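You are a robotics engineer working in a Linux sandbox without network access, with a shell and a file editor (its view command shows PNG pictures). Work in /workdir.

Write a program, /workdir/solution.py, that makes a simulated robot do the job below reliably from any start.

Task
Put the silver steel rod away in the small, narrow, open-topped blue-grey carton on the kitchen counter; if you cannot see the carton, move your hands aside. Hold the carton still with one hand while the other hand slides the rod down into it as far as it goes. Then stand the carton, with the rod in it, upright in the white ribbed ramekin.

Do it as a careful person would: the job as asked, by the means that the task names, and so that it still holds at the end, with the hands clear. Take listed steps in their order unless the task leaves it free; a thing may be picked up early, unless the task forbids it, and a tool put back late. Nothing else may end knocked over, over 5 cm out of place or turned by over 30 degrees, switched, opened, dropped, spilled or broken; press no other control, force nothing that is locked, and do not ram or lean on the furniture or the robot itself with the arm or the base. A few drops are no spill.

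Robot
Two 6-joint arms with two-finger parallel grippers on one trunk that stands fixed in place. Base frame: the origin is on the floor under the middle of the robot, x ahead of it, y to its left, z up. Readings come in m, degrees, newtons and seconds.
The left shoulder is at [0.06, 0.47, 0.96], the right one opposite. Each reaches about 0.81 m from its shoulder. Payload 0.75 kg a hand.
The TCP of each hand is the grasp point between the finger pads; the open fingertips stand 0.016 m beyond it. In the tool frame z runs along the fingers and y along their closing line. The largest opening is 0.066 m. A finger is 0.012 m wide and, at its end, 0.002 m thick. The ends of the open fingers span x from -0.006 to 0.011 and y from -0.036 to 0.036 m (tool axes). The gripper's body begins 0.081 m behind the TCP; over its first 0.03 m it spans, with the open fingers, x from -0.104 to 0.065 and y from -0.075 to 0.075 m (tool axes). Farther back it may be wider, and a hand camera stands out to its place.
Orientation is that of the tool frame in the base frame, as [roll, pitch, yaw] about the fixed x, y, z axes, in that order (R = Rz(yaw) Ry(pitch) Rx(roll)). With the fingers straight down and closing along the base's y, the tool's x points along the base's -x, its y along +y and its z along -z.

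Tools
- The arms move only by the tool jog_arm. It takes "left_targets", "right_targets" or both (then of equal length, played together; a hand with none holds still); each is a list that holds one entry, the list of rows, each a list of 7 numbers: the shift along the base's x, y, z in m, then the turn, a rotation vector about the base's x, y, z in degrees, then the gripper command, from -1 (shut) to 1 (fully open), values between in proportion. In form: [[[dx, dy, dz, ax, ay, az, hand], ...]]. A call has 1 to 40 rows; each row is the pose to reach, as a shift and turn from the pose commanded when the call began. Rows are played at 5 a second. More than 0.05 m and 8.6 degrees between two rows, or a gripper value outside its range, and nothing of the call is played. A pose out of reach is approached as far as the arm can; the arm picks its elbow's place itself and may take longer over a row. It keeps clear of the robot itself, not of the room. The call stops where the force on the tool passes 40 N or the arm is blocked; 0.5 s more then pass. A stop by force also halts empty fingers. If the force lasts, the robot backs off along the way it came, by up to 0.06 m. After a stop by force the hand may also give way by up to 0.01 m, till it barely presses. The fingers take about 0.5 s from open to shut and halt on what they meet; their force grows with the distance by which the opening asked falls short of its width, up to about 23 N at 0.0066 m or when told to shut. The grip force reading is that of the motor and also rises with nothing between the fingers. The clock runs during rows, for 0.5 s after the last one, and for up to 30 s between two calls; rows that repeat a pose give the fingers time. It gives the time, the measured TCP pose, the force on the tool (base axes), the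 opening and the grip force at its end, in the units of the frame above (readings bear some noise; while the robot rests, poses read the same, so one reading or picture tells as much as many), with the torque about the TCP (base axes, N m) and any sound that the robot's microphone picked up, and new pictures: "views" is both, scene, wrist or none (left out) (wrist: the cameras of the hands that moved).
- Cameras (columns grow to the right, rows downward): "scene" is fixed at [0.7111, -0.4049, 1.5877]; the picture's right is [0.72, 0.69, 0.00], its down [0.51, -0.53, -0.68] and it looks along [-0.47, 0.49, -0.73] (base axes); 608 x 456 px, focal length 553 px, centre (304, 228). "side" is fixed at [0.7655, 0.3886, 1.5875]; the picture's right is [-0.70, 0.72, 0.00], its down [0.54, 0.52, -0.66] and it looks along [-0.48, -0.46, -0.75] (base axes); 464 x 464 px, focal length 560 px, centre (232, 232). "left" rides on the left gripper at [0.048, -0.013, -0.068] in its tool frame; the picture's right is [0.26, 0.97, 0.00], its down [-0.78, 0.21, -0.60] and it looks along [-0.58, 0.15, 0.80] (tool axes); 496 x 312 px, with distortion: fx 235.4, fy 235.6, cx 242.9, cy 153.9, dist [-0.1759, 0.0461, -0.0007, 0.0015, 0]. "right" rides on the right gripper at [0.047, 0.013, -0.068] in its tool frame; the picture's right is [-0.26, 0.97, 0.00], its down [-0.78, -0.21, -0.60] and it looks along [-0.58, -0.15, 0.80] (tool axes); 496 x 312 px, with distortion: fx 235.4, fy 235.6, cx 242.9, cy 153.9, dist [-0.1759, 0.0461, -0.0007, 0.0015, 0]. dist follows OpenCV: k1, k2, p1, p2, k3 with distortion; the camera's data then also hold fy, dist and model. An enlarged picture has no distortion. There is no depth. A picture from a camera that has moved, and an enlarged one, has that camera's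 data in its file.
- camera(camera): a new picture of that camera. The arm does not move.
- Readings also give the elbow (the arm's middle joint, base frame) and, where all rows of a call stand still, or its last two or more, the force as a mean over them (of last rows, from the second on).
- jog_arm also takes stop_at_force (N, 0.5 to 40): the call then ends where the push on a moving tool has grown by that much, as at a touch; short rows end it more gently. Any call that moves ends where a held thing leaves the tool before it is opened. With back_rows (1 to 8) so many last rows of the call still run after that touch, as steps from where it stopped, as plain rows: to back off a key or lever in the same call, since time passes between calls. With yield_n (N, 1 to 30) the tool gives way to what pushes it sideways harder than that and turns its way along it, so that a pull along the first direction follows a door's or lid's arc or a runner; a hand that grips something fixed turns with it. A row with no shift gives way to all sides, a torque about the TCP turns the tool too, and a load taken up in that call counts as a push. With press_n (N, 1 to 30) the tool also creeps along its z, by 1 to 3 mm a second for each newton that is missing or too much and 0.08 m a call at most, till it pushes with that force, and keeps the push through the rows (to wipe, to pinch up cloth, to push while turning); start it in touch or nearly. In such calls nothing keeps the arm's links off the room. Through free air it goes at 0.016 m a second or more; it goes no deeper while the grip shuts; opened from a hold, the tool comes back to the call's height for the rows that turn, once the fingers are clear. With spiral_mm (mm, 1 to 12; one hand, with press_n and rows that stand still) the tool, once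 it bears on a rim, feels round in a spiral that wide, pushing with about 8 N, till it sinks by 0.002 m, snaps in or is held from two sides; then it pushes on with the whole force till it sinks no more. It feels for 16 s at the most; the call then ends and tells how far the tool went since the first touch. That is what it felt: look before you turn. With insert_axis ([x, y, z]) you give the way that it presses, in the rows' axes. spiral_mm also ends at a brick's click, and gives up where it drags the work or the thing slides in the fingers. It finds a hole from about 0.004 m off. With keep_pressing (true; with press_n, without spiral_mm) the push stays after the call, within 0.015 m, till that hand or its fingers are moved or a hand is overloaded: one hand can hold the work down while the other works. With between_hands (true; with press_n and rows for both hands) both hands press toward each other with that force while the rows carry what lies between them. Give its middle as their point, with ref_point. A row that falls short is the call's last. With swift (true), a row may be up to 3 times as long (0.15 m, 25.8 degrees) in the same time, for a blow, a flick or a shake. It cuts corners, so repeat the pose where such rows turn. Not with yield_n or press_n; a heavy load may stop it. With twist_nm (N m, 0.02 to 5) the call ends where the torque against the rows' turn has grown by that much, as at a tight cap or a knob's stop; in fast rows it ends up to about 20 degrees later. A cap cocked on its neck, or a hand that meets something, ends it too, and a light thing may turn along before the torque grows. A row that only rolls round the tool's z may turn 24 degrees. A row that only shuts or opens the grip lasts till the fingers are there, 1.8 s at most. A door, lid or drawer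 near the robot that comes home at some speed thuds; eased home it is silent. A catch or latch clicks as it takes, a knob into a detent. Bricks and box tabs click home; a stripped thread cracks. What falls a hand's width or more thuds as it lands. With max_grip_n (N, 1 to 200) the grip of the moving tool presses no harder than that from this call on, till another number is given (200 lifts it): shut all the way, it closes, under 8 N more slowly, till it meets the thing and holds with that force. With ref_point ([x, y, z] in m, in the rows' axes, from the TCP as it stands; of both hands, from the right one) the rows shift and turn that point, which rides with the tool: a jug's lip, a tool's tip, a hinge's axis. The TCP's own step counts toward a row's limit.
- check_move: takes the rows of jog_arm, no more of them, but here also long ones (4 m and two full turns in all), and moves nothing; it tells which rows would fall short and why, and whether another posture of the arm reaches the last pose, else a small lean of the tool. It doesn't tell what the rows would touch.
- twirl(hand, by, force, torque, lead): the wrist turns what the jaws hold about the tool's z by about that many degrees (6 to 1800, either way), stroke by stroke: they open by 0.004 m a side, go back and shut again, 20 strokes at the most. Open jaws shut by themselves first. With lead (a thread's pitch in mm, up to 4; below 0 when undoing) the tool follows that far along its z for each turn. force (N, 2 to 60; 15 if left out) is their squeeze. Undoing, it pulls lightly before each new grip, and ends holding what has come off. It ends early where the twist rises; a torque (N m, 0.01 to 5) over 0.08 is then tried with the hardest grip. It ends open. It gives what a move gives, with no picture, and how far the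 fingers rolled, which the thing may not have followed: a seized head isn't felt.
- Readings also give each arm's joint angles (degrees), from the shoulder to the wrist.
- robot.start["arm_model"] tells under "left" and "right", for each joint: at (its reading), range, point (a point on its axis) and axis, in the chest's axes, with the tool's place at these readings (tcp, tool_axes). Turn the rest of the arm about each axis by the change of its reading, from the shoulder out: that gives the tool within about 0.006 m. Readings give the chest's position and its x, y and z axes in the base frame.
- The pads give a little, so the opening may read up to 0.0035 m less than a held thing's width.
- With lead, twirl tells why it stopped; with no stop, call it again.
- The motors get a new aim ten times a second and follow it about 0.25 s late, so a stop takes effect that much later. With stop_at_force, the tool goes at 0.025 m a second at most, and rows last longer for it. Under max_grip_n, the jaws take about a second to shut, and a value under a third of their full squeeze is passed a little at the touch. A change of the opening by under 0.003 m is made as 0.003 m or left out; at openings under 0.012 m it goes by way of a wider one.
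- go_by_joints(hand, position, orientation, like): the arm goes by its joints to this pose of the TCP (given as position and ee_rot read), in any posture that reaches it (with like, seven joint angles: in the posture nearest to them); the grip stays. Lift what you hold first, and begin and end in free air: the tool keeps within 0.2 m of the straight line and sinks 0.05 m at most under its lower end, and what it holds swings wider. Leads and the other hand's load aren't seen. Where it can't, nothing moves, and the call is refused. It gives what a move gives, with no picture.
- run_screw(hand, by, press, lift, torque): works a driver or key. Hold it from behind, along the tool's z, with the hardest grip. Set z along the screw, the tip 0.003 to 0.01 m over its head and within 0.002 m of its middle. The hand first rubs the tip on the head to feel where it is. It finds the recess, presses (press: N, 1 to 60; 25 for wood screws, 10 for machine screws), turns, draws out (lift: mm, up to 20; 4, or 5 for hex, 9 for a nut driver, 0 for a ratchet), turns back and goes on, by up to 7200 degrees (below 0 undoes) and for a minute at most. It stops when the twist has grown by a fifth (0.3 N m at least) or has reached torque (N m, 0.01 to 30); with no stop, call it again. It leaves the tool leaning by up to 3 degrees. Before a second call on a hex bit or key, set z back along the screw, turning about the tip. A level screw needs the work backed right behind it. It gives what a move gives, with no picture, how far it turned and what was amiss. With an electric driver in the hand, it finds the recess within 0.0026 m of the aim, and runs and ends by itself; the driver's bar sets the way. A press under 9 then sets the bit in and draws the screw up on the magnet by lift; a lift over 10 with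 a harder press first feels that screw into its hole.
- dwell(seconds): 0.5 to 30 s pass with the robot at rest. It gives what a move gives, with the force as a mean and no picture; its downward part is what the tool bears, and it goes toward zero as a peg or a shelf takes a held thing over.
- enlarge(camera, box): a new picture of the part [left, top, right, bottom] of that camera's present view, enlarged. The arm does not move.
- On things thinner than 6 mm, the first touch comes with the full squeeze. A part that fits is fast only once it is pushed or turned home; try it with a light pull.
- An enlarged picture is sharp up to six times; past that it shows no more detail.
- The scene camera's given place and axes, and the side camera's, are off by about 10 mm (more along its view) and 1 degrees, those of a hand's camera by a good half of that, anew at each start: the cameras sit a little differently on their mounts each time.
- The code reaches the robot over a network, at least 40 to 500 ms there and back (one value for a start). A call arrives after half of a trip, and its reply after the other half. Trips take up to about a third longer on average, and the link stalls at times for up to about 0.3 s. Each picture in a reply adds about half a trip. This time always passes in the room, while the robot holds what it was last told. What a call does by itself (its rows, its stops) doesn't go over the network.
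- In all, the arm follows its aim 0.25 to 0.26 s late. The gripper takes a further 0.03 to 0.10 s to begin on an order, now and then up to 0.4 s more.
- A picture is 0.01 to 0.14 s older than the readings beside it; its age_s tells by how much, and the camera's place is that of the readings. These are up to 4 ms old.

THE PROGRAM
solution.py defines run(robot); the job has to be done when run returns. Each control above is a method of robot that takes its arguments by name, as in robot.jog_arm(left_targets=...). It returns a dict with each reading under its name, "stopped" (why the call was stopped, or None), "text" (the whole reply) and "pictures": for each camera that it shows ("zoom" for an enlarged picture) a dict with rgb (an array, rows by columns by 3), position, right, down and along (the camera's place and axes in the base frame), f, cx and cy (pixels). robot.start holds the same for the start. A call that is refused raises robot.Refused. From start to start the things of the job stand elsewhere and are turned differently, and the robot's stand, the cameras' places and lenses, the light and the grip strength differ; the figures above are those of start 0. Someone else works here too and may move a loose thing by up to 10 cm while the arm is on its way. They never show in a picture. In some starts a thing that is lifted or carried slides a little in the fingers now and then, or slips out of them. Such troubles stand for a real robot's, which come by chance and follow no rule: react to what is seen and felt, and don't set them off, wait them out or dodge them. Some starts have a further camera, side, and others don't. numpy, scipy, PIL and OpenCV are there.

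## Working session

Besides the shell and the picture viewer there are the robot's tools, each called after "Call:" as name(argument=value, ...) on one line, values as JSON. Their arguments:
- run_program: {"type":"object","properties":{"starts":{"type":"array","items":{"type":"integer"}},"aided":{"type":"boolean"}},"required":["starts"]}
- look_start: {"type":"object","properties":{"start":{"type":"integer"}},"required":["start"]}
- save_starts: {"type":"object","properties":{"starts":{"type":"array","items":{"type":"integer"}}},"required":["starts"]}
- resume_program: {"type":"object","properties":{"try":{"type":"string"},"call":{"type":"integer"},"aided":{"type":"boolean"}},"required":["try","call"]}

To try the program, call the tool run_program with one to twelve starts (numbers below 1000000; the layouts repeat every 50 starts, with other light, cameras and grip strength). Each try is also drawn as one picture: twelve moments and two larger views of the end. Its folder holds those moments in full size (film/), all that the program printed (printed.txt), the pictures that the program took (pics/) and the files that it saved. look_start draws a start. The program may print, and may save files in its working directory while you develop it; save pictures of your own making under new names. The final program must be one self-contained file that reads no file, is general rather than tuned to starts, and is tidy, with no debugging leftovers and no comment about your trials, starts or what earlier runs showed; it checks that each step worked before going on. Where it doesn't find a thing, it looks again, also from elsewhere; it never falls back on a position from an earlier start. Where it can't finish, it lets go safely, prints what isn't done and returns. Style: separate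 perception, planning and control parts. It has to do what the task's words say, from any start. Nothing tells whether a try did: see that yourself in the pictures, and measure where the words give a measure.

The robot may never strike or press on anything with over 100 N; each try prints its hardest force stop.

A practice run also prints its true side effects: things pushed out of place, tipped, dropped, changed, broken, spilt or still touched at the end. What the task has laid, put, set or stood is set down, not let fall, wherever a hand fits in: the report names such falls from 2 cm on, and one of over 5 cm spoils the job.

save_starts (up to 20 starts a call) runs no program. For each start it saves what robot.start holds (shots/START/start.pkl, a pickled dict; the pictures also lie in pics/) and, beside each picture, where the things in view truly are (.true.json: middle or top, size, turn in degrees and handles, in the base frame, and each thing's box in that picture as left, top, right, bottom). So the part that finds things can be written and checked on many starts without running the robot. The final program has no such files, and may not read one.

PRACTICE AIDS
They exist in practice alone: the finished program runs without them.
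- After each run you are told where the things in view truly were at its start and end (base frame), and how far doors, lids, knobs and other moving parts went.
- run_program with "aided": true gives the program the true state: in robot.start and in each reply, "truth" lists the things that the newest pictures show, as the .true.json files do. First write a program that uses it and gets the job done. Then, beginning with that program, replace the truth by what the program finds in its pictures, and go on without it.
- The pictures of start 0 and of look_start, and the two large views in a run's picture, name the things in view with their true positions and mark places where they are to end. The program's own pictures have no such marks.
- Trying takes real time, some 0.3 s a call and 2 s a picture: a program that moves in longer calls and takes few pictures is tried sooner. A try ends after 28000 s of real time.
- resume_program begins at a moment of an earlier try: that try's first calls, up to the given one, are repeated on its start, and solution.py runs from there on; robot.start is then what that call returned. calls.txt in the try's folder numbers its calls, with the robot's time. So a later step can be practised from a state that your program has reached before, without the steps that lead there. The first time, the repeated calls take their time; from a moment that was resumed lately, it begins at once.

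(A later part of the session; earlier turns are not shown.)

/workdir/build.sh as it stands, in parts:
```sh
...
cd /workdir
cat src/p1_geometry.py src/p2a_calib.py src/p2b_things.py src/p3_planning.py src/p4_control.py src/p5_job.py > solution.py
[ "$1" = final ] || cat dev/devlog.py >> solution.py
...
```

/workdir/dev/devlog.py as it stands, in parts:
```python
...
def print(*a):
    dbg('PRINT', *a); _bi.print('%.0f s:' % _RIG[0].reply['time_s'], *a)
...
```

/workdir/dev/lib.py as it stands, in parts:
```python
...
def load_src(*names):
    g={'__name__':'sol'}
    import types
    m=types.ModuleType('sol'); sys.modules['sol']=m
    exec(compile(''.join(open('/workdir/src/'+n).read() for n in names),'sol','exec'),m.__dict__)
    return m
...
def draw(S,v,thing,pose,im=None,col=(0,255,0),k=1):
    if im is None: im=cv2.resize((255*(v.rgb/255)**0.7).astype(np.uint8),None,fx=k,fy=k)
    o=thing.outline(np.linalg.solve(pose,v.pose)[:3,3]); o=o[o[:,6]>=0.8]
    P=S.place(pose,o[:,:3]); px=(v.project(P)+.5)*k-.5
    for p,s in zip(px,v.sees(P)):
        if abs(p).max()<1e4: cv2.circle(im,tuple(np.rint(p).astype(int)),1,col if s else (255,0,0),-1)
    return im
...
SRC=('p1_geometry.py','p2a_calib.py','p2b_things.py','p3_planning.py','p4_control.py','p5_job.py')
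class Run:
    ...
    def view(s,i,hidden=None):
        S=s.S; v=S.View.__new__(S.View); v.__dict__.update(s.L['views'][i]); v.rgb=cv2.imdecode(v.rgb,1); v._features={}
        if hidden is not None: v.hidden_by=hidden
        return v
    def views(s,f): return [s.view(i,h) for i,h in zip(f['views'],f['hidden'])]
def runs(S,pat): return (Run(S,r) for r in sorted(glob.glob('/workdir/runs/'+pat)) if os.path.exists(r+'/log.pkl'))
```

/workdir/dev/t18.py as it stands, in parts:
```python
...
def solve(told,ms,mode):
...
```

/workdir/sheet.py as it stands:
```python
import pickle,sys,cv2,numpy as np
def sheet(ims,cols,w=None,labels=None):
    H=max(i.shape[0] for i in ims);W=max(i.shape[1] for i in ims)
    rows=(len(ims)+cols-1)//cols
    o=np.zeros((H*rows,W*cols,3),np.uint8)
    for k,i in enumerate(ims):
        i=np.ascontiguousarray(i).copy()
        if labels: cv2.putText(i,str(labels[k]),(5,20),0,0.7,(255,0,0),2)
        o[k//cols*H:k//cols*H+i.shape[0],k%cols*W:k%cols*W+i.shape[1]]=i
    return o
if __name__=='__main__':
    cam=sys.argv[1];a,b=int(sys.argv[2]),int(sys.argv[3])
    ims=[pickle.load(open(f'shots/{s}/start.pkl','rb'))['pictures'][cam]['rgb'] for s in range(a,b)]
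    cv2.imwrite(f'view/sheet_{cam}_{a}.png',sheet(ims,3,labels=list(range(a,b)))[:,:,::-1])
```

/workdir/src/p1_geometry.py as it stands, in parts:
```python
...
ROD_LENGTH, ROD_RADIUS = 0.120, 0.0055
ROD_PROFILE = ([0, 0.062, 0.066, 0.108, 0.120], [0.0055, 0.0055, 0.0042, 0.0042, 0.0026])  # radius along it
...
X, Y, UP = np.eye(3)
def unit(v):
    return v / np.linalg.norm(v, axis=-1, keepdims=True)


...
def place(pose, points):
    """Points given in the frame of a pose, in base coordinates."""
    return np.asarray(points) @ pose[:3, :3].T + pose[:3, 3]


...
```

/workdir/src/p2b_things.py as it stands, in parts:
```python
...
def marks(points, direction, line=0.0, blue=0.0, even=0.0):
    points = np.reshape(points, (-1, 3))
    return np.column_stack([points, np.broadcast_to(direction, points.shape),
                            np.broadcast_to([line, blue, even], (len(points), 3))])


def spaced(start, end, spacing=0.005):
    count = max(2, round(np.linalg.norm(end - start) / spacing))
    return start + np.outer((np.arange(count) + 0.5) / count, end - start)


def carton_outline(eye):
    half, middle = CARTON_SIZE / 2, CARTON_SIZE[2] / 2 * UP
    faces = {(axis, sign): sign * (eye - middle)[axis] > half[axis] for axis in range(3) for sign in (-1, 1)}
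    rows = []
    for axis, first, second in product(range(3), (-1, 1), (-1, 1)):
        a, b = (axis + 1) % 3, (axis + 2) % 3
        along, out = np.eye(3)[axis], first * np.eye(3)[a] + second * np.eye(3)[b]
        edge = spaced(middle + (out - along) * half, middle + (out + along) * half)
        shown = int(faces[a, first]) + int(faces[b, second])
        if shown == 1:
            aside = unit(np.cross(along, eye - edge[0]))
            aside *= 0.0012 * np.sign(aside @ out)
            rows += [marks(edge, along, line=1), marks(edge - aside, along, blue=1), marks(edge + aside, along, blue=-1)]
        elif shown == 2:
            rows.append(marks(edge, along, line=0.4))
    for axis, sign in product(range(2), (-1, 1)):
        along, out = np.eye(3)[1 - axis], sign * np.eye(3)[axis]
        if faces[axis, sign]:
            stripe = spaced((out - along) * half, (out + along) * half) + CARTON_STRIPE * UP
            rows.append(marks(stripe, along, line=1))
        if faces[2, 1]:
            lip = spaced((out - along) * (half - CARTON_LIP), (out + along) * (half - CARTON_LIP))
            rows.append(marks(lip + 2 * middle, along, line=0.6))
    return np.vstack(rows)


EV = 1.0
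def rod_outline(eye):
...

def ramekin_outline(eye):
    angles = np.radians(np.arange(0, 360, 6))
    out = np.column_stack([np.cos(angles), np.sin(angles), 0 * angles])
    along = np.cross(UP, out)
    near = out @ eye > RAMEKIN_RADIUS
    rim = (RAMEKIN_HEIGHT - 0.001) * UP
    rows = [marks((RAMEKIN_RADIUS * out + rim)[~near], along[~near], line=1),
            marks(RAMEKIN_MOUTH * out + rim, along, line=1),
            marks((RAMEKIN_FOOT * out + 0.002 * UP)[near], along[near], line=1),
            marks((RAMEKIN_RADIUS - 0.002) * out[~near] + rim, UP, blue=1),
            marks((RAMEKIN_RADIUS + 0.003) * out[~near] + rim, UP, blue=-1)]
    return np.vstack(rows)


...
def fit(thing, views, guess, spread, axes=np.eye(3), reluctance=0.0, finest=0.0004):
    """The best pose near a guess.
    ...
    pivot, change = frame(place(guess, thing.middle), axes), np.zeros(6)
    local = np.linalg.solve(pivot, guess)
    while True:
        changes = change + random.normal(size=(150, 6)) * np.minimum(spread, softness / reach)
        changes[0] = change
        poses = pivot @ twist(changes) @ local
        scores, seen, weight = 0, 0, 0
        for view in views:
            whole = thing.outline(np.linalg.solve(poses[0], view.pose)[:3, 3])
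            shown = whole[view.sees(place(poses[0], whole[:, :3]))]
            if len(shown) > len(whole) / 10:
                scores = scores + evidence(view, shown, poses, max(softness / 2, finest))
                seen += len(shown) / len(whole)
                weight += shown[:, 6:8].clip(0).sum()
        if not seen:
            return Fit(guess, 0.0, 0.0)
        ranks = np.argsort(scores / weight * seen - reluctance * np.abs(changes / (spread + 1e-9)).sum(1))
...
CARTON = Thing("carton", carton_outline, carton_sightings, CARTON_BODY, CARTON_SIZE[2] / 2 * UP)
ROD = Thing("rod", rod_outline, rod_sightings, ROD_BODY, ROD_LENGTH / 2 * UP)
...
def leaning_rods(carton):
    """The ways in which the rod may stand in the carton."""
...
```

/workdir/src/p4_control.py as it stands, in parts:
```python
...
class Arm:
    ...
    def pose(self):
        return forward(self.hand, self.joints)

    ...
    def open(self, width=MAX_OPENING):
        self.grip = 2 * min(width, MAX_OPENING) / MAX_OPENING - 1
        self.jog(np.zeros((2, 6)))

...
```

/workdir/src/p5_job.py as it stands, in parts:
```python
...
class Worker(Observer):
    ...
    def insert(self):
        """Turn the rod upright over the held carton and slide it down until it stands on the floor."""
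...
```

```bash
cd /workdir && python - <<'EOF'
p='src/p2b_things.py'; s=open(p).read()
a=s.index('EV = 1.0'); b=s.index('def ramekin_outline')
s=s[:a]+'''EV, CAP, NB = 1.0, 2.0, 1.0
def rod_outline(eye, up):
    aside = unit(np.cross(UP, eye))

    def around(*degrees):
        return np.outer(np.sin(np.radians(degrees)), aside) + np.outer(np.cos(np.radians(degrees)), np.cross(aside, UP))

    def sky(normal):
        """Steel looks bluish where it mirrors the ceiling, and not where it mirrors the counter."""
        toward = unit(eye - ROD_LENGTH / 2 * UP)
        return np.clip(3 * (2 * (toward @ normal) * normal - toward) @ up, -NB, 1)

    heights = spaced(0 * UP, ROD_LENGTH * UP, 0.003)
    radii = np.interp(heights[:, 2], *ROD_PROFILE)[:, None]
    blue = np.mean([sky(out) for out in around(-20, 0, 20)])
    rows = [marks(heights + radii * out, UP, line=0.5, blue=0.35 * blue, even=EV) for out in around(-30, 30)]
    for side in (-aside, aside):
        rows += [marks(heights + 0.95 * radii * side, UP, line=1, blue=0.15 * max(blue, 0)),
                 marks(heights + (radii + 0.0015) * side, UP, line=-0.6, blue=-0.5 * max(blue, 0), even=-EV)]
    for end, out, radius in ((0, -1, ROD_PROFILE[1][0]), (ROD_LENGTH, 1, ROD_PROFILE[1][-1])):
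        front = radius * around(-50, -23, 0, 23, 50) + end * UP
        for step in (0.002, 0.005, 0.008):
            rows += [marks(front + out * step * UP, UP, line=-0.7, blue=-0.3 * max(blue, 0)),
                     marks(front - out * step * UP, UP, line=0.7, blue=0.3 * max(blue, 0))]
        facing = out * unit(eye - end * UP)[2]
        rim = around(*range(-60, 300 if facing > 0 else 61, 20))
        weight = radius / ROD_RADIUS * (1 + CAP * max(facing, 0))
        rows.append(marks(radius * rim + end * UP, np.cross(UP, rim), line=weight))
        if facing > 0.4:
            rows += [marks(0.55 * radius * rim + end * UP, np.cross(UP, rim), line=-0.5 * weight, even=0.5 * EV * weight),
                     marks((radius + 0.002) * rim + end * UP, np.cross(UP, rim), even=-0.5 * EV * weight)]
    return np.vstack(rows)


'''+s[b:]
s=s.replace("def carton_outline(eye):","def carton_outline(eye, _):").replace("def ramekin_outline(eye):","def ramekin_outline(eye, _):")
s=s.replace("thing.outline(np.linalg.solve(poses[0], view.pose)[:3, 3])","thing.outline(np.linalg.solve(poses[0], view.pose)[:3, 3], poses[0, 2, :3])")
open(p,'w').write(s)
p='dev/lib.py'; s=open(p).read()
s=s.replace("thing.outline(np.linalg.solve(pose,v.pose)[:3,3])","thing.outline(np.linalg.solve(pose,v.pose)[:3,3],pose[2,:3])")
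open(p,'w').write(s)
EOF
cat > dev/t26.py <<'EOF'
import sys; sys.path.insert(0,'dev')
from lib import *
S=load_src(*SRC)
pat=sys.argv[1]; variants=eval(sys.argv[2]); rows=[]
for R in runs(S,pat):
    carton=None; seen=set(); n=0
    for f in R.fits:
        if f['thing']=='carton' and f['quality']>.35 and f['who'][0]!='search': carton=f['pose']; ct=f['truth']
        if f['thing']=='rod' and f['guess'][2,2]<-.9 and f['who'][0] in('examine','pack') and len(f['views'])<3:
            key=(f['who'][0],f['truth']['tilt']//5,*np.round(carton[:2,3],2))
            if key in seen: continue
            V=R.views(f); seen.add(key); out=''; ms=[]
            for S.EV,S.CAP,S.NB in variants:
                r=max((S.fit(S.ROD,V,g,[.0015,.0015,.001,.025,.025,0],reluctance=.004) for g in S.leaning_rods(carton)),key=lambda r:r.merit)
                e=S.place(r.pose,S.ROD.middle)-S.place(carton,S.CARTON.middle)-f['truth']['centre']+np.array(ct['centre'])
                out+=' | %.2f %s'%(r.merit,'e%.0f'%(1000*np.linalg.norm(e)) if f['truth']['tilt']>150 else '  ')
            print('IN ' if f['truth']['tilt']>150 else 'out',f['who'][0][:4],R.name[4:],'s %.2f'%r.seen,out)
EOF
python dev/t26.py '013_*' '[(0,0,1),(0,2,1),(.5,2,1),(1,2,1),(.5,2,2),(.5,4,2)]' | sort
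```

```text
IN  exam start0 s 0.59  | 0.12 e1 | 0.13 e1 | 0.18 e1 | 0.23 e1 | 0.12 e1 | 0.15 e1
IN  exam start1 s 0.55  | 0.26 e1 | 0.25 e1 | 0.31 e1 | 0.39 e4 | 0.31 e1 | 0.31 e0
IN  exam start3 s 0.58  | 0.13 e1 | 0.19 e1 | 0.19 e1 | 0.22 e3 | 0.14 e1 | 0.19 e2
IN  exam start4 s 0.59  | 0.20 e1 | 0.23 e1 | 0.24 e1 | 0.27 e1 | 0.21 e1 | 0.24 e1
IN  exam start5 s 0.55  | 0.19 e6 | 0.19 e5 | 0.23 e6 | 0.29 e7 | 0.23 e7 | 0.23 e7
IN  exam start6 s 0.55  | 0.13 e1 | 0.17 e6 | 0.21 e7 | 0.26 e6 | 0.20 e7 | 0.22 e7
IN  exam start6 s 0.55  | 0.17 e5 | 0.18 e6 | 0.22 e5 | 0.26 e7 | 0.21 e7 | 0.21 e7
IN  pack start0 s 0.96  | 0.23 e1 | 0.23 e2 | 0.23 e2 | 0.25 e2 | 0.21 e2 | 0.22 e2
IN  pack start1 s 0.85  | 0.25 e1 | 0.27 e0 | 0.28 e0 | 0.29 e0 | 0.28 e0 | 0.29 e0
IN  pack start3 s 0.32  | 0.20 e3 | 0.20 e3 | 0.21 e4 | 0.22 e5 | 0.21 e4 | 0.21 e4
IN  pack start4 s 1.00  | 0.25 e0 | 0.25 e0 | 0.30 e0 | 0.35 e0 | 0.28 e0 | 0.29 e0
IN  pack start5 s 0.52  | 0.24 e3 | 0.24 e3 | 0.25 e3 | 0.25 e3 | 0.25 e3 | 0.25 e3
IN  pack start6 s 1.02  | 0.25 e2 | 0.24 e3 | 0.27 e1 | 0.29 e2 | 0.25 e1 | 0.26 e1
out exam start0 s 0.57  | 0.04    | 0.06    | 0.07    | 0.09    | 0.06    | 0.07   
out exam start0 s 0.58  | -0.02    | 0.01    | 0.02    | -0.01    | -0.02    | 0.01   
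out exam start0 s 0.59  | 0.03    | 0.05    | 0.07    | 0.09    | 0.05    | 0.07   
out exam start1 s 0.56  | -0.00    | 0.05    | 0.05    | 0.07    | 0.03    | 0.03   
out exam start1 s 0.56  | 0.03    | 0.03    | 0.07    | 0.09    | 0.05    | 0.06   
out exam start3 s 0.57  | 0.05    | 0.08    | 0.10    | 0.10    | 0.09    | 0.08   
out exam start3 s 0.58  | 0.03    | 0.05    | 0.07    | 0.10    | 0.05    | 0.06   
out exam start4 s 0.57  | 0.02    | 0.06    | 0.06    | 0.06    | 0.02    | 0.05   
out exam start4 s 0.59  | 0.03    | 0.05    | 0.07    | 0.11    | 0.03    | 0.06   
out exam start5 s 0.55  | 0.03    | 0.05    | 0.04    | 0.06    | 0.04    | 0.05   
out exam start5 s 0.59  | 0.02    | 0.04    | 0.06    | 0.08    | 0.05    | 0.07   
out exam start6 s 0.57  | 0.03    | 0.05    | 0.05    | 0.08    | 0.03    | 0.04   
out exam start6 s 0.57  | 0.04    | 0.06    | 0.07    | 0.10    | 0.05    | 0.07   
```

```bash
cd /workdir; ls; wc -l src/*.py; cat build.sh; cat src/p1_geometry.py
```

```text
build.sh
dev
mk.py
pics
runs
sheet.py
shots
solution.py
src
start0
tab.py
view
  181 src/p1_geometry.py
  242 src/p2a_calib.py
  299 src/p2b_things.py
  376 src/p3_planning.py
  160 src/p4_control.py
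  287 src/p5_job.py
 1545 total
#!/bin/bash
cd /workdir
cat src/p1_geometry.py src/p2a_calib.py src/p2b_things.py src/p3_planning.py src/p4_control.py src/p5_job.py > solution.py
[ "$1" = final ] || cat dev/devlog.py >> solution.py
python -c "import ast;ast.parse(open('solution.py').read())" && wc -l solution.py
"""Put the steel rod into its carton and stand the carton in the ramekin.

The arms' readings are off by some degrees, so the robot first calibrates itself: it matches
the counter's grain between the scene camera and the hand cameras. Things are then located by
fitting their shapes to the pictures. The right hand holds the carton, the left slides the rod
in, and the right carries both to the ramekin. After any mishap it looks again and replans.

Poses are 4 x 4 matrices in the base frame; lengths are in metres.
"""
from copy import copy
from dataclasses import dataclass, field, replace
from functools import cached_property
from itertools import islice, product

import cv2
import numpy as np
from scipy.optimize import least_squares
from scipy.spatial.distance import cdist
from scipy.spatial.transform import Rotation

# ======================================================================================
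# Geometry and kinematics
# ======================================================================================

COUNTER_Z = 0.89
# Carton frame: origin in the middle of its base, x along its wide side, z toward its mouth.
CARTON_SIZE = np.array([0.032, 0.022, 0.070])
CARTON_LIP, CARTON_FLOOR, CARTON_STRIPE = 0.0017, 0.004, 0.047
CARTON_DEPTH = CARTON_SIZE[2] - CARTON_FLOOR
# Rod frame: origin at its blunt head, z toward its tapered tip.
ROD_LENGTH, ROD_RADIUS = 0.120, 0.0055
ROD_PROFILE = ([0, 0.062, 0.066, 0.108, 0.120], [0.0055, 0.0055, 0.0042, 0.0042, 0.0026])  # radius along it
RAMEKIN_RADIUS, RAMEKIN_MOUTH, RAMEKIN_FOOT = 0.0445, 0.040, 0.042
RAMEKIN_HEIGHT, RAMEKIN_FLOOR = 0.046, 0.008

HANDS = ("left", "right")
SHOULDER = {"left": np.array([0.06, 0.47, 0.96]), "right": np.array([0.06, -0.47, 0.96])}
UPPER_ARM, FOREARM, WRIST_TO_TCP = 0.3059, 0.3, 0.2
FINGERTIP, MAX_OPENING = 0.016, 0.066
PAD = np.array([0.004, 0, 0.009])  # where the fingers pinch, in the tool frame
WRIST_TO_TOOL = np.array([[0.0, 0, 1], [0, 1, 0], [-1, 0, 0]])
X, Y, UP = np.eye(3)


def unit(v):
    return v / np.linalg.norm(v, axis=-1, keepdims=True)


def turn(axis, angle):
    """Rotation matrix about the x, y or z axis (0, 1 or 2), by an angle in radians."""
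    i, j = (axis + 1) % 3, (axis + 2) % 3
    matrix = np.eye(3)
    matrix[i, i] = matrix[j, j] = np.cos(angle)
    matrix[j, i], matrix[i, j] = np.sin(angle), -np.sin(angle)
    return matrix


def frame(position=(0, 0, 0), axes=np.eye(3)):
    pose = np.eye(4)
    pose[:3, :3], pose[:3, 3] = axes, position
    return pose


def twist(steps):
    """Poses from steps of six numbers: a shift and a rotation vector."""
    steps = np.asarray(steps, float)
    poses = np.broadcast_to(np.eye(4), steps.shape[:-1] + (4, 4)).copy()
    poses[..., :3, :3] = Rotation.from_rotvec(steps[..., 3:]).as_matrix()
    poses[..., :3, 3] = steps[..., :3]
    return poses


def difference(start, end):
    """Shift and rotation vector, in base axes, that lead from one pose to another."""
    return end[:3, 3] - start[:3, 3], Rotation.from_matrix(end[:3, :3] @ start[:3, :3].T).as_rotvec()


def blend(start, end, share):
    shift, rotation = difference(start, end)
    axes = Rotation.from_rotvec(share * rotation).as_matrix() @ start[:3, :3]
    return frame(start[:3, 3] + share * shift, axes)


def shifted(pose, shift):
    return frame(pose[:3, 3] + shift, pose[:3, :3])


def place(pose, points):
    """Points given in the frame of a pose, in base coordinates."""
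    return np.asarray(points) @ pose[:3, :3].T + pose[:3, 3]


def heading_of(direction):
    return np.degrees(np.arctan2(direction[1], direction[0]))


def tilt_of(pose):
    return np.degrees(np.arccos(np.clip(pose[2, 2], -1, 1)))


def standing(position, yaw):
    return frame(position, turn(2, np.radians(yaw)))


def tool_pose(position, heading, pitch):
    """Fingers that point toward `heading`, `pitch` degrees below level, and close level."""
    return frame(position, turn(2, np.radians(heading)) @ turn(1, np.radians(pitch)) @ WRIST_TO_TOOL)


def forward(hand, joints):
    """Tool pose for the joints: base, shoulder, elbow, forearm roll, wrist pitch, wrist roll."""
    upper = turn(2, joints[0]) @ turn(1, joints[1])
    fore = upper @ turn(1, joints[2])
    wrist = fore @ turn(0, joints[3]) @ turn(1, joints[4]) @ turn(0, joints[5])
    position = SHOULDER[hand] + UPPER_ARM * upper[:, 0] + FOREARM * fore[:, 0] + WRIST_TO_TCP * wrist[:, 0]
    return frame(position, wrist @ WRIST_TO_TOOL)


def inverse(hand, pose):
    """Joints for a tool pose, with the elbow up. Out of reach, the elbow comes out straight."""
    reach = pose[:3, 3] - WRIST_TO_TCP * pose[:3, 2] - SHOULDER[hand]
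    span = np.linalg.norm(reach)
    base = np.arctan2(reach[1], reach[0])
    rise = np.arccos(np.clip((span ** 2 + UPPER_ARM ** 2 - FOREARM ** 2) / (2 * span * UPPER_ARM), -1, 1))
    shoulder = -np.arcsin(reach[2] / span) - rise
    elbow = np.arccos(np.clip((span ** 2 - UPPER_ARM ** 2 - FOREARM ** 2) / (2 * UPPER_ARM * FOREARM), -1, 1))
    m = (turn(2, base) @ turn(1, shoulder + elbow)).T @ pose[:3, :3] @ WRIST_TO_TOOL.T
    return np.array([base, shoulder, elbow, np.arctan2(m[1, 0], -m[2, 0]),
                     np.arccos(np.clip(m[0, 0], -1, 1)), np.arctan2(m[0, 1], m[0, 2])])


def read_pose(reply, hand):
    axes = Rotation.from_euler("xyz", reply[f"{hand}_ee_rot"], degrees=True).as_matrix()
    return frame(reply[f"{hand}_position"], axes)


# Bodies are rows of (x, y, z, radius): balls that together cover a thing.

def balls(start, end, count):
    return np.linspace(start, end, count)


def placed(pose, body):
    return np.column_stack([place(pose, body[:, :3]), body[:, 3]])


def joined(*bodies):
    return np.vstack([np.zeros((0, 4))] + [body for body in bodies if body is not None])


CARTON_BODY = joined(*(balls([x, 0, 0.012, 0.012], [x, 0, 0.060, 0.012], 5) for x in (-0.006, 0.006)))
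ROD_BODY = balls([0, 0, ROD_RADIUS, ROD_RADIUS], [0, 0, ROD_LENGTH - ROD_RADIUS, ROD_RADIUS], 12)
RAMEKIN_BODY = np.array([[0.040 * np.cos(a), 0.040 * np.sin(a), z, 0.006]
                         for a in np.radians(np.arange(0, 360, 15)) for z in (0.008, 0.019, 0.030, 0.040)])
FINGER_BODY = np.vstack([np.stack([balls([0.002, 0.003, 0.011, 0.004], [-0.015, 0.017, -0.054, 0.012], 7),
                                   balls([0.006, 0.003, 0.011, 0.004], [0.017, 0.017, -0.054, 0.012], 7)],
                                  1).reshape(-1, 4), [0, 0.017, -0.068, 0.018]])
PALM_BODY = joined(balls([0, -0.057, -0.088, 0.023], [0, 0.057, -0.088, 0.023], 6),
                   balls([-0.045, 0, -0.112, 0.020], [-0.087, 0, -0.113, 0.030], 2),
                   balls([0.030, 0, -0.086, 0.016], [0.048, 0, -0.080, 0.021], 2),
                   balls([-0.008, 0, -0.125, 0.033], [0, 0, -0.200, 0.038], 3))
FINGER_BALLS, FINGERTIP_BALLS = 2 * len(FINGER_BODY), 12


def arm_body(hand, joints, opening):
    """Fingers, palm and forearm in base coordinates, in order from the fingertips back."""
    tool = forward(hand, joints)
    finger = FINGER_BODY + [0, opening / 2, 0, 0]
    fingers = np.stack([finger, finger * [1, -1, 1, 1]], 1).reshape(-1, 4)
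    elbow = SHOULDER[hand] + UPPER_ARM * (turn(2, joints[0]) @ turn(1, joints[1]))[:, 0]
    wrist = place(tool, -WRIST_TO_TCP * UP)
    return joined(placed(tool, joined(fingers, PALM_BODY)), balls([*wrist, 0.04], [*elbow, 0.04], 7)[1:])


def gap(body, others):
    """Least distance between the surfaces of two bodies."""
    if not len(others):
        return np.inf
    return (cdist(body[:, :3], others[:, :3]) - body[:, 3:] - others[:, 3]).min()
```

```bash
cd /workdir; cat src/p2a_calib.py
```

```text
# ======================================================================================
# Perception: pictures and self-calibration
# ======================================================================================

class View:
    """A picture and its camera, whose frame has x to the right, y down and z along the view."""

    def __init__(self, picture, name, arms):
        self.name = name
        self.arms = arms  # each arm's joint readings and opening at that moment
        self.rgb = picture["rgb"]
        self.focal = np.array([picture["f"], picture.get("fy", picture["f"])])
        self.centre = np.array([picture["cx"], picture["cy"]]) - 0.5
        self.distortion = np.array(picture.get("dist", np.zeros(5)), float)
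        axes = np.column_stack([picture["right"], picture["down"], picture["along"]])
        self.told = frame(picture["position"], Rotation.from_matrix(axes).as_matrix())
        self.pose = self.told
        self.hidden_by = joined()  # body of whatever may stand in the way
        self.tint = 0.0  # blueness of the counter as this camera renders it
        self._features = {}

    def hide(self, body):
        self.hidden_by = body
        self.__dict__.pop("_range", None)

    def behind(self, body):
        """The same view with something more standing in the way."""
        view = copy(self)
        view.hide(joined(self.hidden_by, body + [0, 0, 0, 0.0015]))
        return view

    def local(self, points):
        return (points - self.pose[:3, 3]) @ self.pose[:3, :3]

    def project(self, points):
        local = self.local(points)
        depth = np.maximum(local[..., 2], 1e-3)
        x, y = local[..., 0] / depth, local[..., 1] / depth
        if self.distortion.any():
            k1, k2, p1, p2, _ = self.distortion
            r2 = np.minimum(x * x + y * y, 4)
            radial = 1 + k1 * r2 + k2 * r2 * r2
            x, y = (x * radial + 2 * p1 * x * y + p2 * (r2 + 2 * x * x),
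                    y * radial + 2 * p2 * x * y + p1 * (r2 + 2 * y * y))
        return np.stack([x, y], -1) * self.focal + self.centre

    def rays(self, pixels):
        """Unit directions, in the camera's frame, through the pixels."""
        matrix = np.array([[self.focal[0], 0, self.centre[0]], [0, self.focal[1], self.centre[1]], [0, 0, 1]])
        flat = cv2.undistortPoints(np.asarray(pixels, float).reshape(-1, 1, 2), matrix, self.distortion)[:, 0]
        return unit(np.column_stack([flat, np.ones(len(flat))]))

    def inside(self, pixels, margin=1):
        size = np.array(self.rgb.shape[1::-1])
        return ((pixels >= margin) & (pixels <= size - 1 - margin)).all(-1)

    @cached_property
    def _range(self):
        """For every fourth pixel, how far the view is free."""
        rows, cols = self.rgb.shape[:2]
        pixels = np.stack(np.meshgrid(np.arange(0, cols + 3, 4), np.arange(0, rows + 3, 4)), -1)
        centres = self.local(self.hidden_by[:, :3])
        along = self.rays(pixels) @ centres.T
        hit = ((centres ** 2).sum(1) - along ** 2 < self.hidden_by[:, 3] ** 2) & (along > 0)
        return np.where(hit, along, 9).min(1, initial=9).reshape(pixels.shape[:2])

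    def sees(self, points):
        pixels, local = self.project(points), self.local(points)
        inside = self.inside(pixels, 2) & (local[..., 2] > 0.01)
        cells = np.rint(np.where(inside[..., None], pixels, 0) / 4).astype(int)
        return inside & (np.linalg.norm(local, axis=-1) < self._range[cells[..., 1], cells[..., 0]])

    def scale(self, point):
        """Pixels per metre at a point."""
        return self.focal[0] / np.linalg.norm(self.local(point))

    def features(self, softness):
        """The picture's features, blurred by about so many pixels."""
        level = max(0, round(2 * np.log2(softness / 0.7)))
        if 0 not in self._features:
            self._features[0] = features_of(self.rgb, self.tint)
        if level not in self._features:
            self._features[level] = blur(self._features[0], 0.7 * 2 ** (level / 2))
        return self._features[level]


def on_plane(camera, rays, height=COUNTER_Z):
    """Where rays of a camera meet a level plane."""
    directions = rays @ camera[:3, :3].T
    return camera[:3, 3] + directions * ((height - camera[2, 3]) / directions[:, 2])[:, None]


def sample(image, pixels):
    """Interpolated values of an image at an array of pixel positions."""
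    flat = pixels.reshape(-1, pixels.shape[-2], 2).astype(np.float32)
    values = [cv2.remap(image, part, None, cv2.INTER_LINEAR, borderMode=cv2.BORDER_REPLICATE)
              for part in np.array_split(flat, len(flat) // 30000 + 1)]
    return np.concatenate(values).reshape(pixels.shape[:-1] + image.shape[2:])


def blur(image, sigma):
    return cv2.GaussianBlur(image, (0, 0), sigma)


def brightness(rgb):
    return np.log(cv2.cvtColor(rgb, cv2.COLOR_RGB2GRAY).astype(np.float32) + 10)


def blueness(rgb):
    smooth = blur(rgb.astype(np.float32), 0.8) + 10
    return np.log(smooth[..., 2] / smooth[..., 0])


def features_of(rgb, tint):
    """Per pixel: the direction of lines, as cosine and sine of twice its angle, blueness and busyness."""
    grey = 16 * np.sqrt(blur(rgb.astype(np.float32), 0.8).mean(2) + 4)
    across, down = cv2.Scharr(grey, -1, 1, 0) / 32, cv2.Scharr(grey, -1, 0, 1) / 32
    energy = across ** 2 + down ** 2
    norm = energy + 0.5 * blur(energy, 3) + 1.5
    blue = np.clip((blueness(rgb) - tint) / 0.3, -0.3, 1)
    return np.dstack([(down ** 2 - across ** 2) / norm, -2 * across * down / norm, blue, energy / norm])


MAP_STEP = 0.001
MAP_POINTS = np.stack(np.meshgrid(np.arange(0.2, 0.95, MAP_STEP), np.arange(-0.65, 0.6, MAP_STEP),
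                                  [COUNTER_Z], indexing="ij"), -1)[:, :, 0].astype(np.float32)


def grain_map(view):
    """The counter's grain as seen from straight above, and where the view shows any."""
    pixels = view.project(MAP_POINTS)
    top = sample(brightness(view.rgb), pixels)
    seen = view.inside(pixels) & (top > np.log(50))
    grain = blur(top, 1.2) - blur(top, 4)
    return seen * grain / (np.sqrt(blur(grain * grain, 6)) + 0.01), seen


def match_grain(view, reference, search, half=14):
    """Pairs of counter points: where the view puts a patch of grain and where the reference has it."""
    grain, seen = grain_map(view)
    usable = cv2.erode(seen.astype(np.uint8), np.ones((2 * half + 1,) * 2, np.uint8)) & reference[1]
    wide = half + search
    cells = np.argwhere(usable[wide:-wide:20, wide:-wide:20]) * 20 + wide
    distance = np.linalg.norm(MAP_POINTS[tuple(cells.T)] - view.pose[:3, 3], axis=1)
    pairs = []
    for i, j in cells[np.argsort(distance)[:250]]:
        fit = cv2.matchTemplate(reference[0][i - wide:i + wide + 1, j - wide:j + wide + 1],
                                grain[i - half:i + half + 1, j - half:j + half + 1], cv2.TM_CCOEFF_NORMED)
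        _, best, _, (col, row) = cv2.minMaxLoc(fit)
        if best > 0.4 and 0 < row < 2 * search and 0 < col < 2 * search:
            fine = [0.5 * (a - b) / (a - 2 * best + b - 1e-9)
                    for a, b in (fit[[row - 1, row + 1], col], fit[row, [col - 1, col + 1]])]
            shift = MAP_STEP * np.array([row + fine[0] - search, col + fine[1] - search, 0])
            pairs.append([MAP_POINTS[i, j], MAP_POINTS[i, j] + shift])
    return np.array(pairs).reshape(-1, 2, 3)


def register(view, reference):
    """Rays of the view and the points of the reference that they show, or None."""
    for search, tolerance in ((55, 2.5), (8, 1.2), (4, 1.0)):
        pairs = match_grain(view, reference, search)
        if len(pairs) < 8:
            return None
        _, agree = cv2.findHomography(*(pairs[:, k, :2] / MAP_STEP for k in (0, 1)), cv2.RANSAC,
                                      tolerance, maxIters=5000)
        pairs = pairs[agree[:, 0] > 0]
        if len(pairs) < 8:
            return None
        rays, points = unit(view.local(pairs[:, 0])), pairs[:, 1]

        def misfit(step):
            miss = on_plane(view.pose @ twist(step), rays) - points
            return np.r_[miss[:, :2].ravel() / MAP_STEP, 20 * step[:3], 5 * step[3:]]

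        view.pose = view.pose @ twist(least_squares(misfit, np.zeros(6), loss="soft_l1").x)
    if len(pairs) < 30:
        return None
    some = np.linspace(0, len(rays) - 1, min(len(rays), 50)).astype(int)
    return rays[some], points[some]


class Calibration:
    """The errors of the scene camera's pose and of each arm's joint zeros and camera mount."""

    SCENE_SPREAD = [0.010] * 3 + [0.012] * 3
    ARM_SPREAD = [0.015, 0.01, 0.01, 0.05, 0.05, 0.05] + [0.006] * 6
    SPREAD = np.array(SCENE_SPREAD + 2 * ARM_SPREAD)
    FIRST = {"left": 6, "right": 18}
    RAY_NOISE = 0.004

    def __init__(self):
        self.errors = np.zeros(len(self.SPREAD))
        self.matches = []
        self.tints = {}

    def joint_errors(self, hand):
        return self.errors[self.FIRST[hand]:][:6]

    def camera_pose(self, view):
        if view.name not in HANDS:
            return view.told @ twist(self.errors[:6])
        joints = view.arms[view.name][0]
        mount = np.linalg.solve(forward(view.name, joints), view.told)
        mount = mount @ twist(self.errors[self.FIRST[view.name] + 6:][:6])
        return forward(view.name, joints + self.joint_errors(view.name)) @ mount

    def apply(self, view):
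        """Give a view its true pose, its tint and the arms that stand in its way."""
        view.pose, view.tint = self.camera_pose(view), self.tints.get(view.name, 0.0)
        bodies = {hand: arm_body(hand, joints + self.joint_errors(hand), opening)
                  for hand, (joints, opening) in view.arms.items()}
        view.hide(joined(*(body[:FINGER_BALLS] if hand == view.name else body for hand, body in bodies.items())))
        return view

    def learn(self, scene, views):
        """Match hand views to a scene view and fit all errors to every match so far."""
        reference = grain_map(scene)
        for view in views:
            match = register(view, reference)
            if match is not None:
                self.matches.append((view, match[0], unit(scene.local(match[1]))))

        def misfit(errors):
            self.errors = errors
            scene_pose, misses = self.camera_pose(scene), [errors / self.SPREAD]
            for view, rays, scene_rays in self.matches:
                seen = place(np.linalg.inv(self.camera_pose(view)), on_plane(scene_pose, scene_rays))
                misses.append((unit(seen) - rays).ravel() / self.RAY_NOISE)
            return np.concatenate(misses)

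        self.errors = least_squares(misfit, self.errors, x_scale=self.SPREAD).x
        counter, blues = MAP_POINTS[200:500:10, 350:950:10], {}
        for view in map(self.apply, [scene, *views]):
            blues.setdefault(view.name, []).extend(sample(blueness(view.rgb), view.project(counter))[view.sees(counter)])
        self.tints = {name: float(np.median(values)) for name, values in blues.items() if values}
        for view in [scene, *views]:
            self.apply(view)

    def matched(self, hand):
        return sum(view.name == hand for view, _, _ in self.matches)
```

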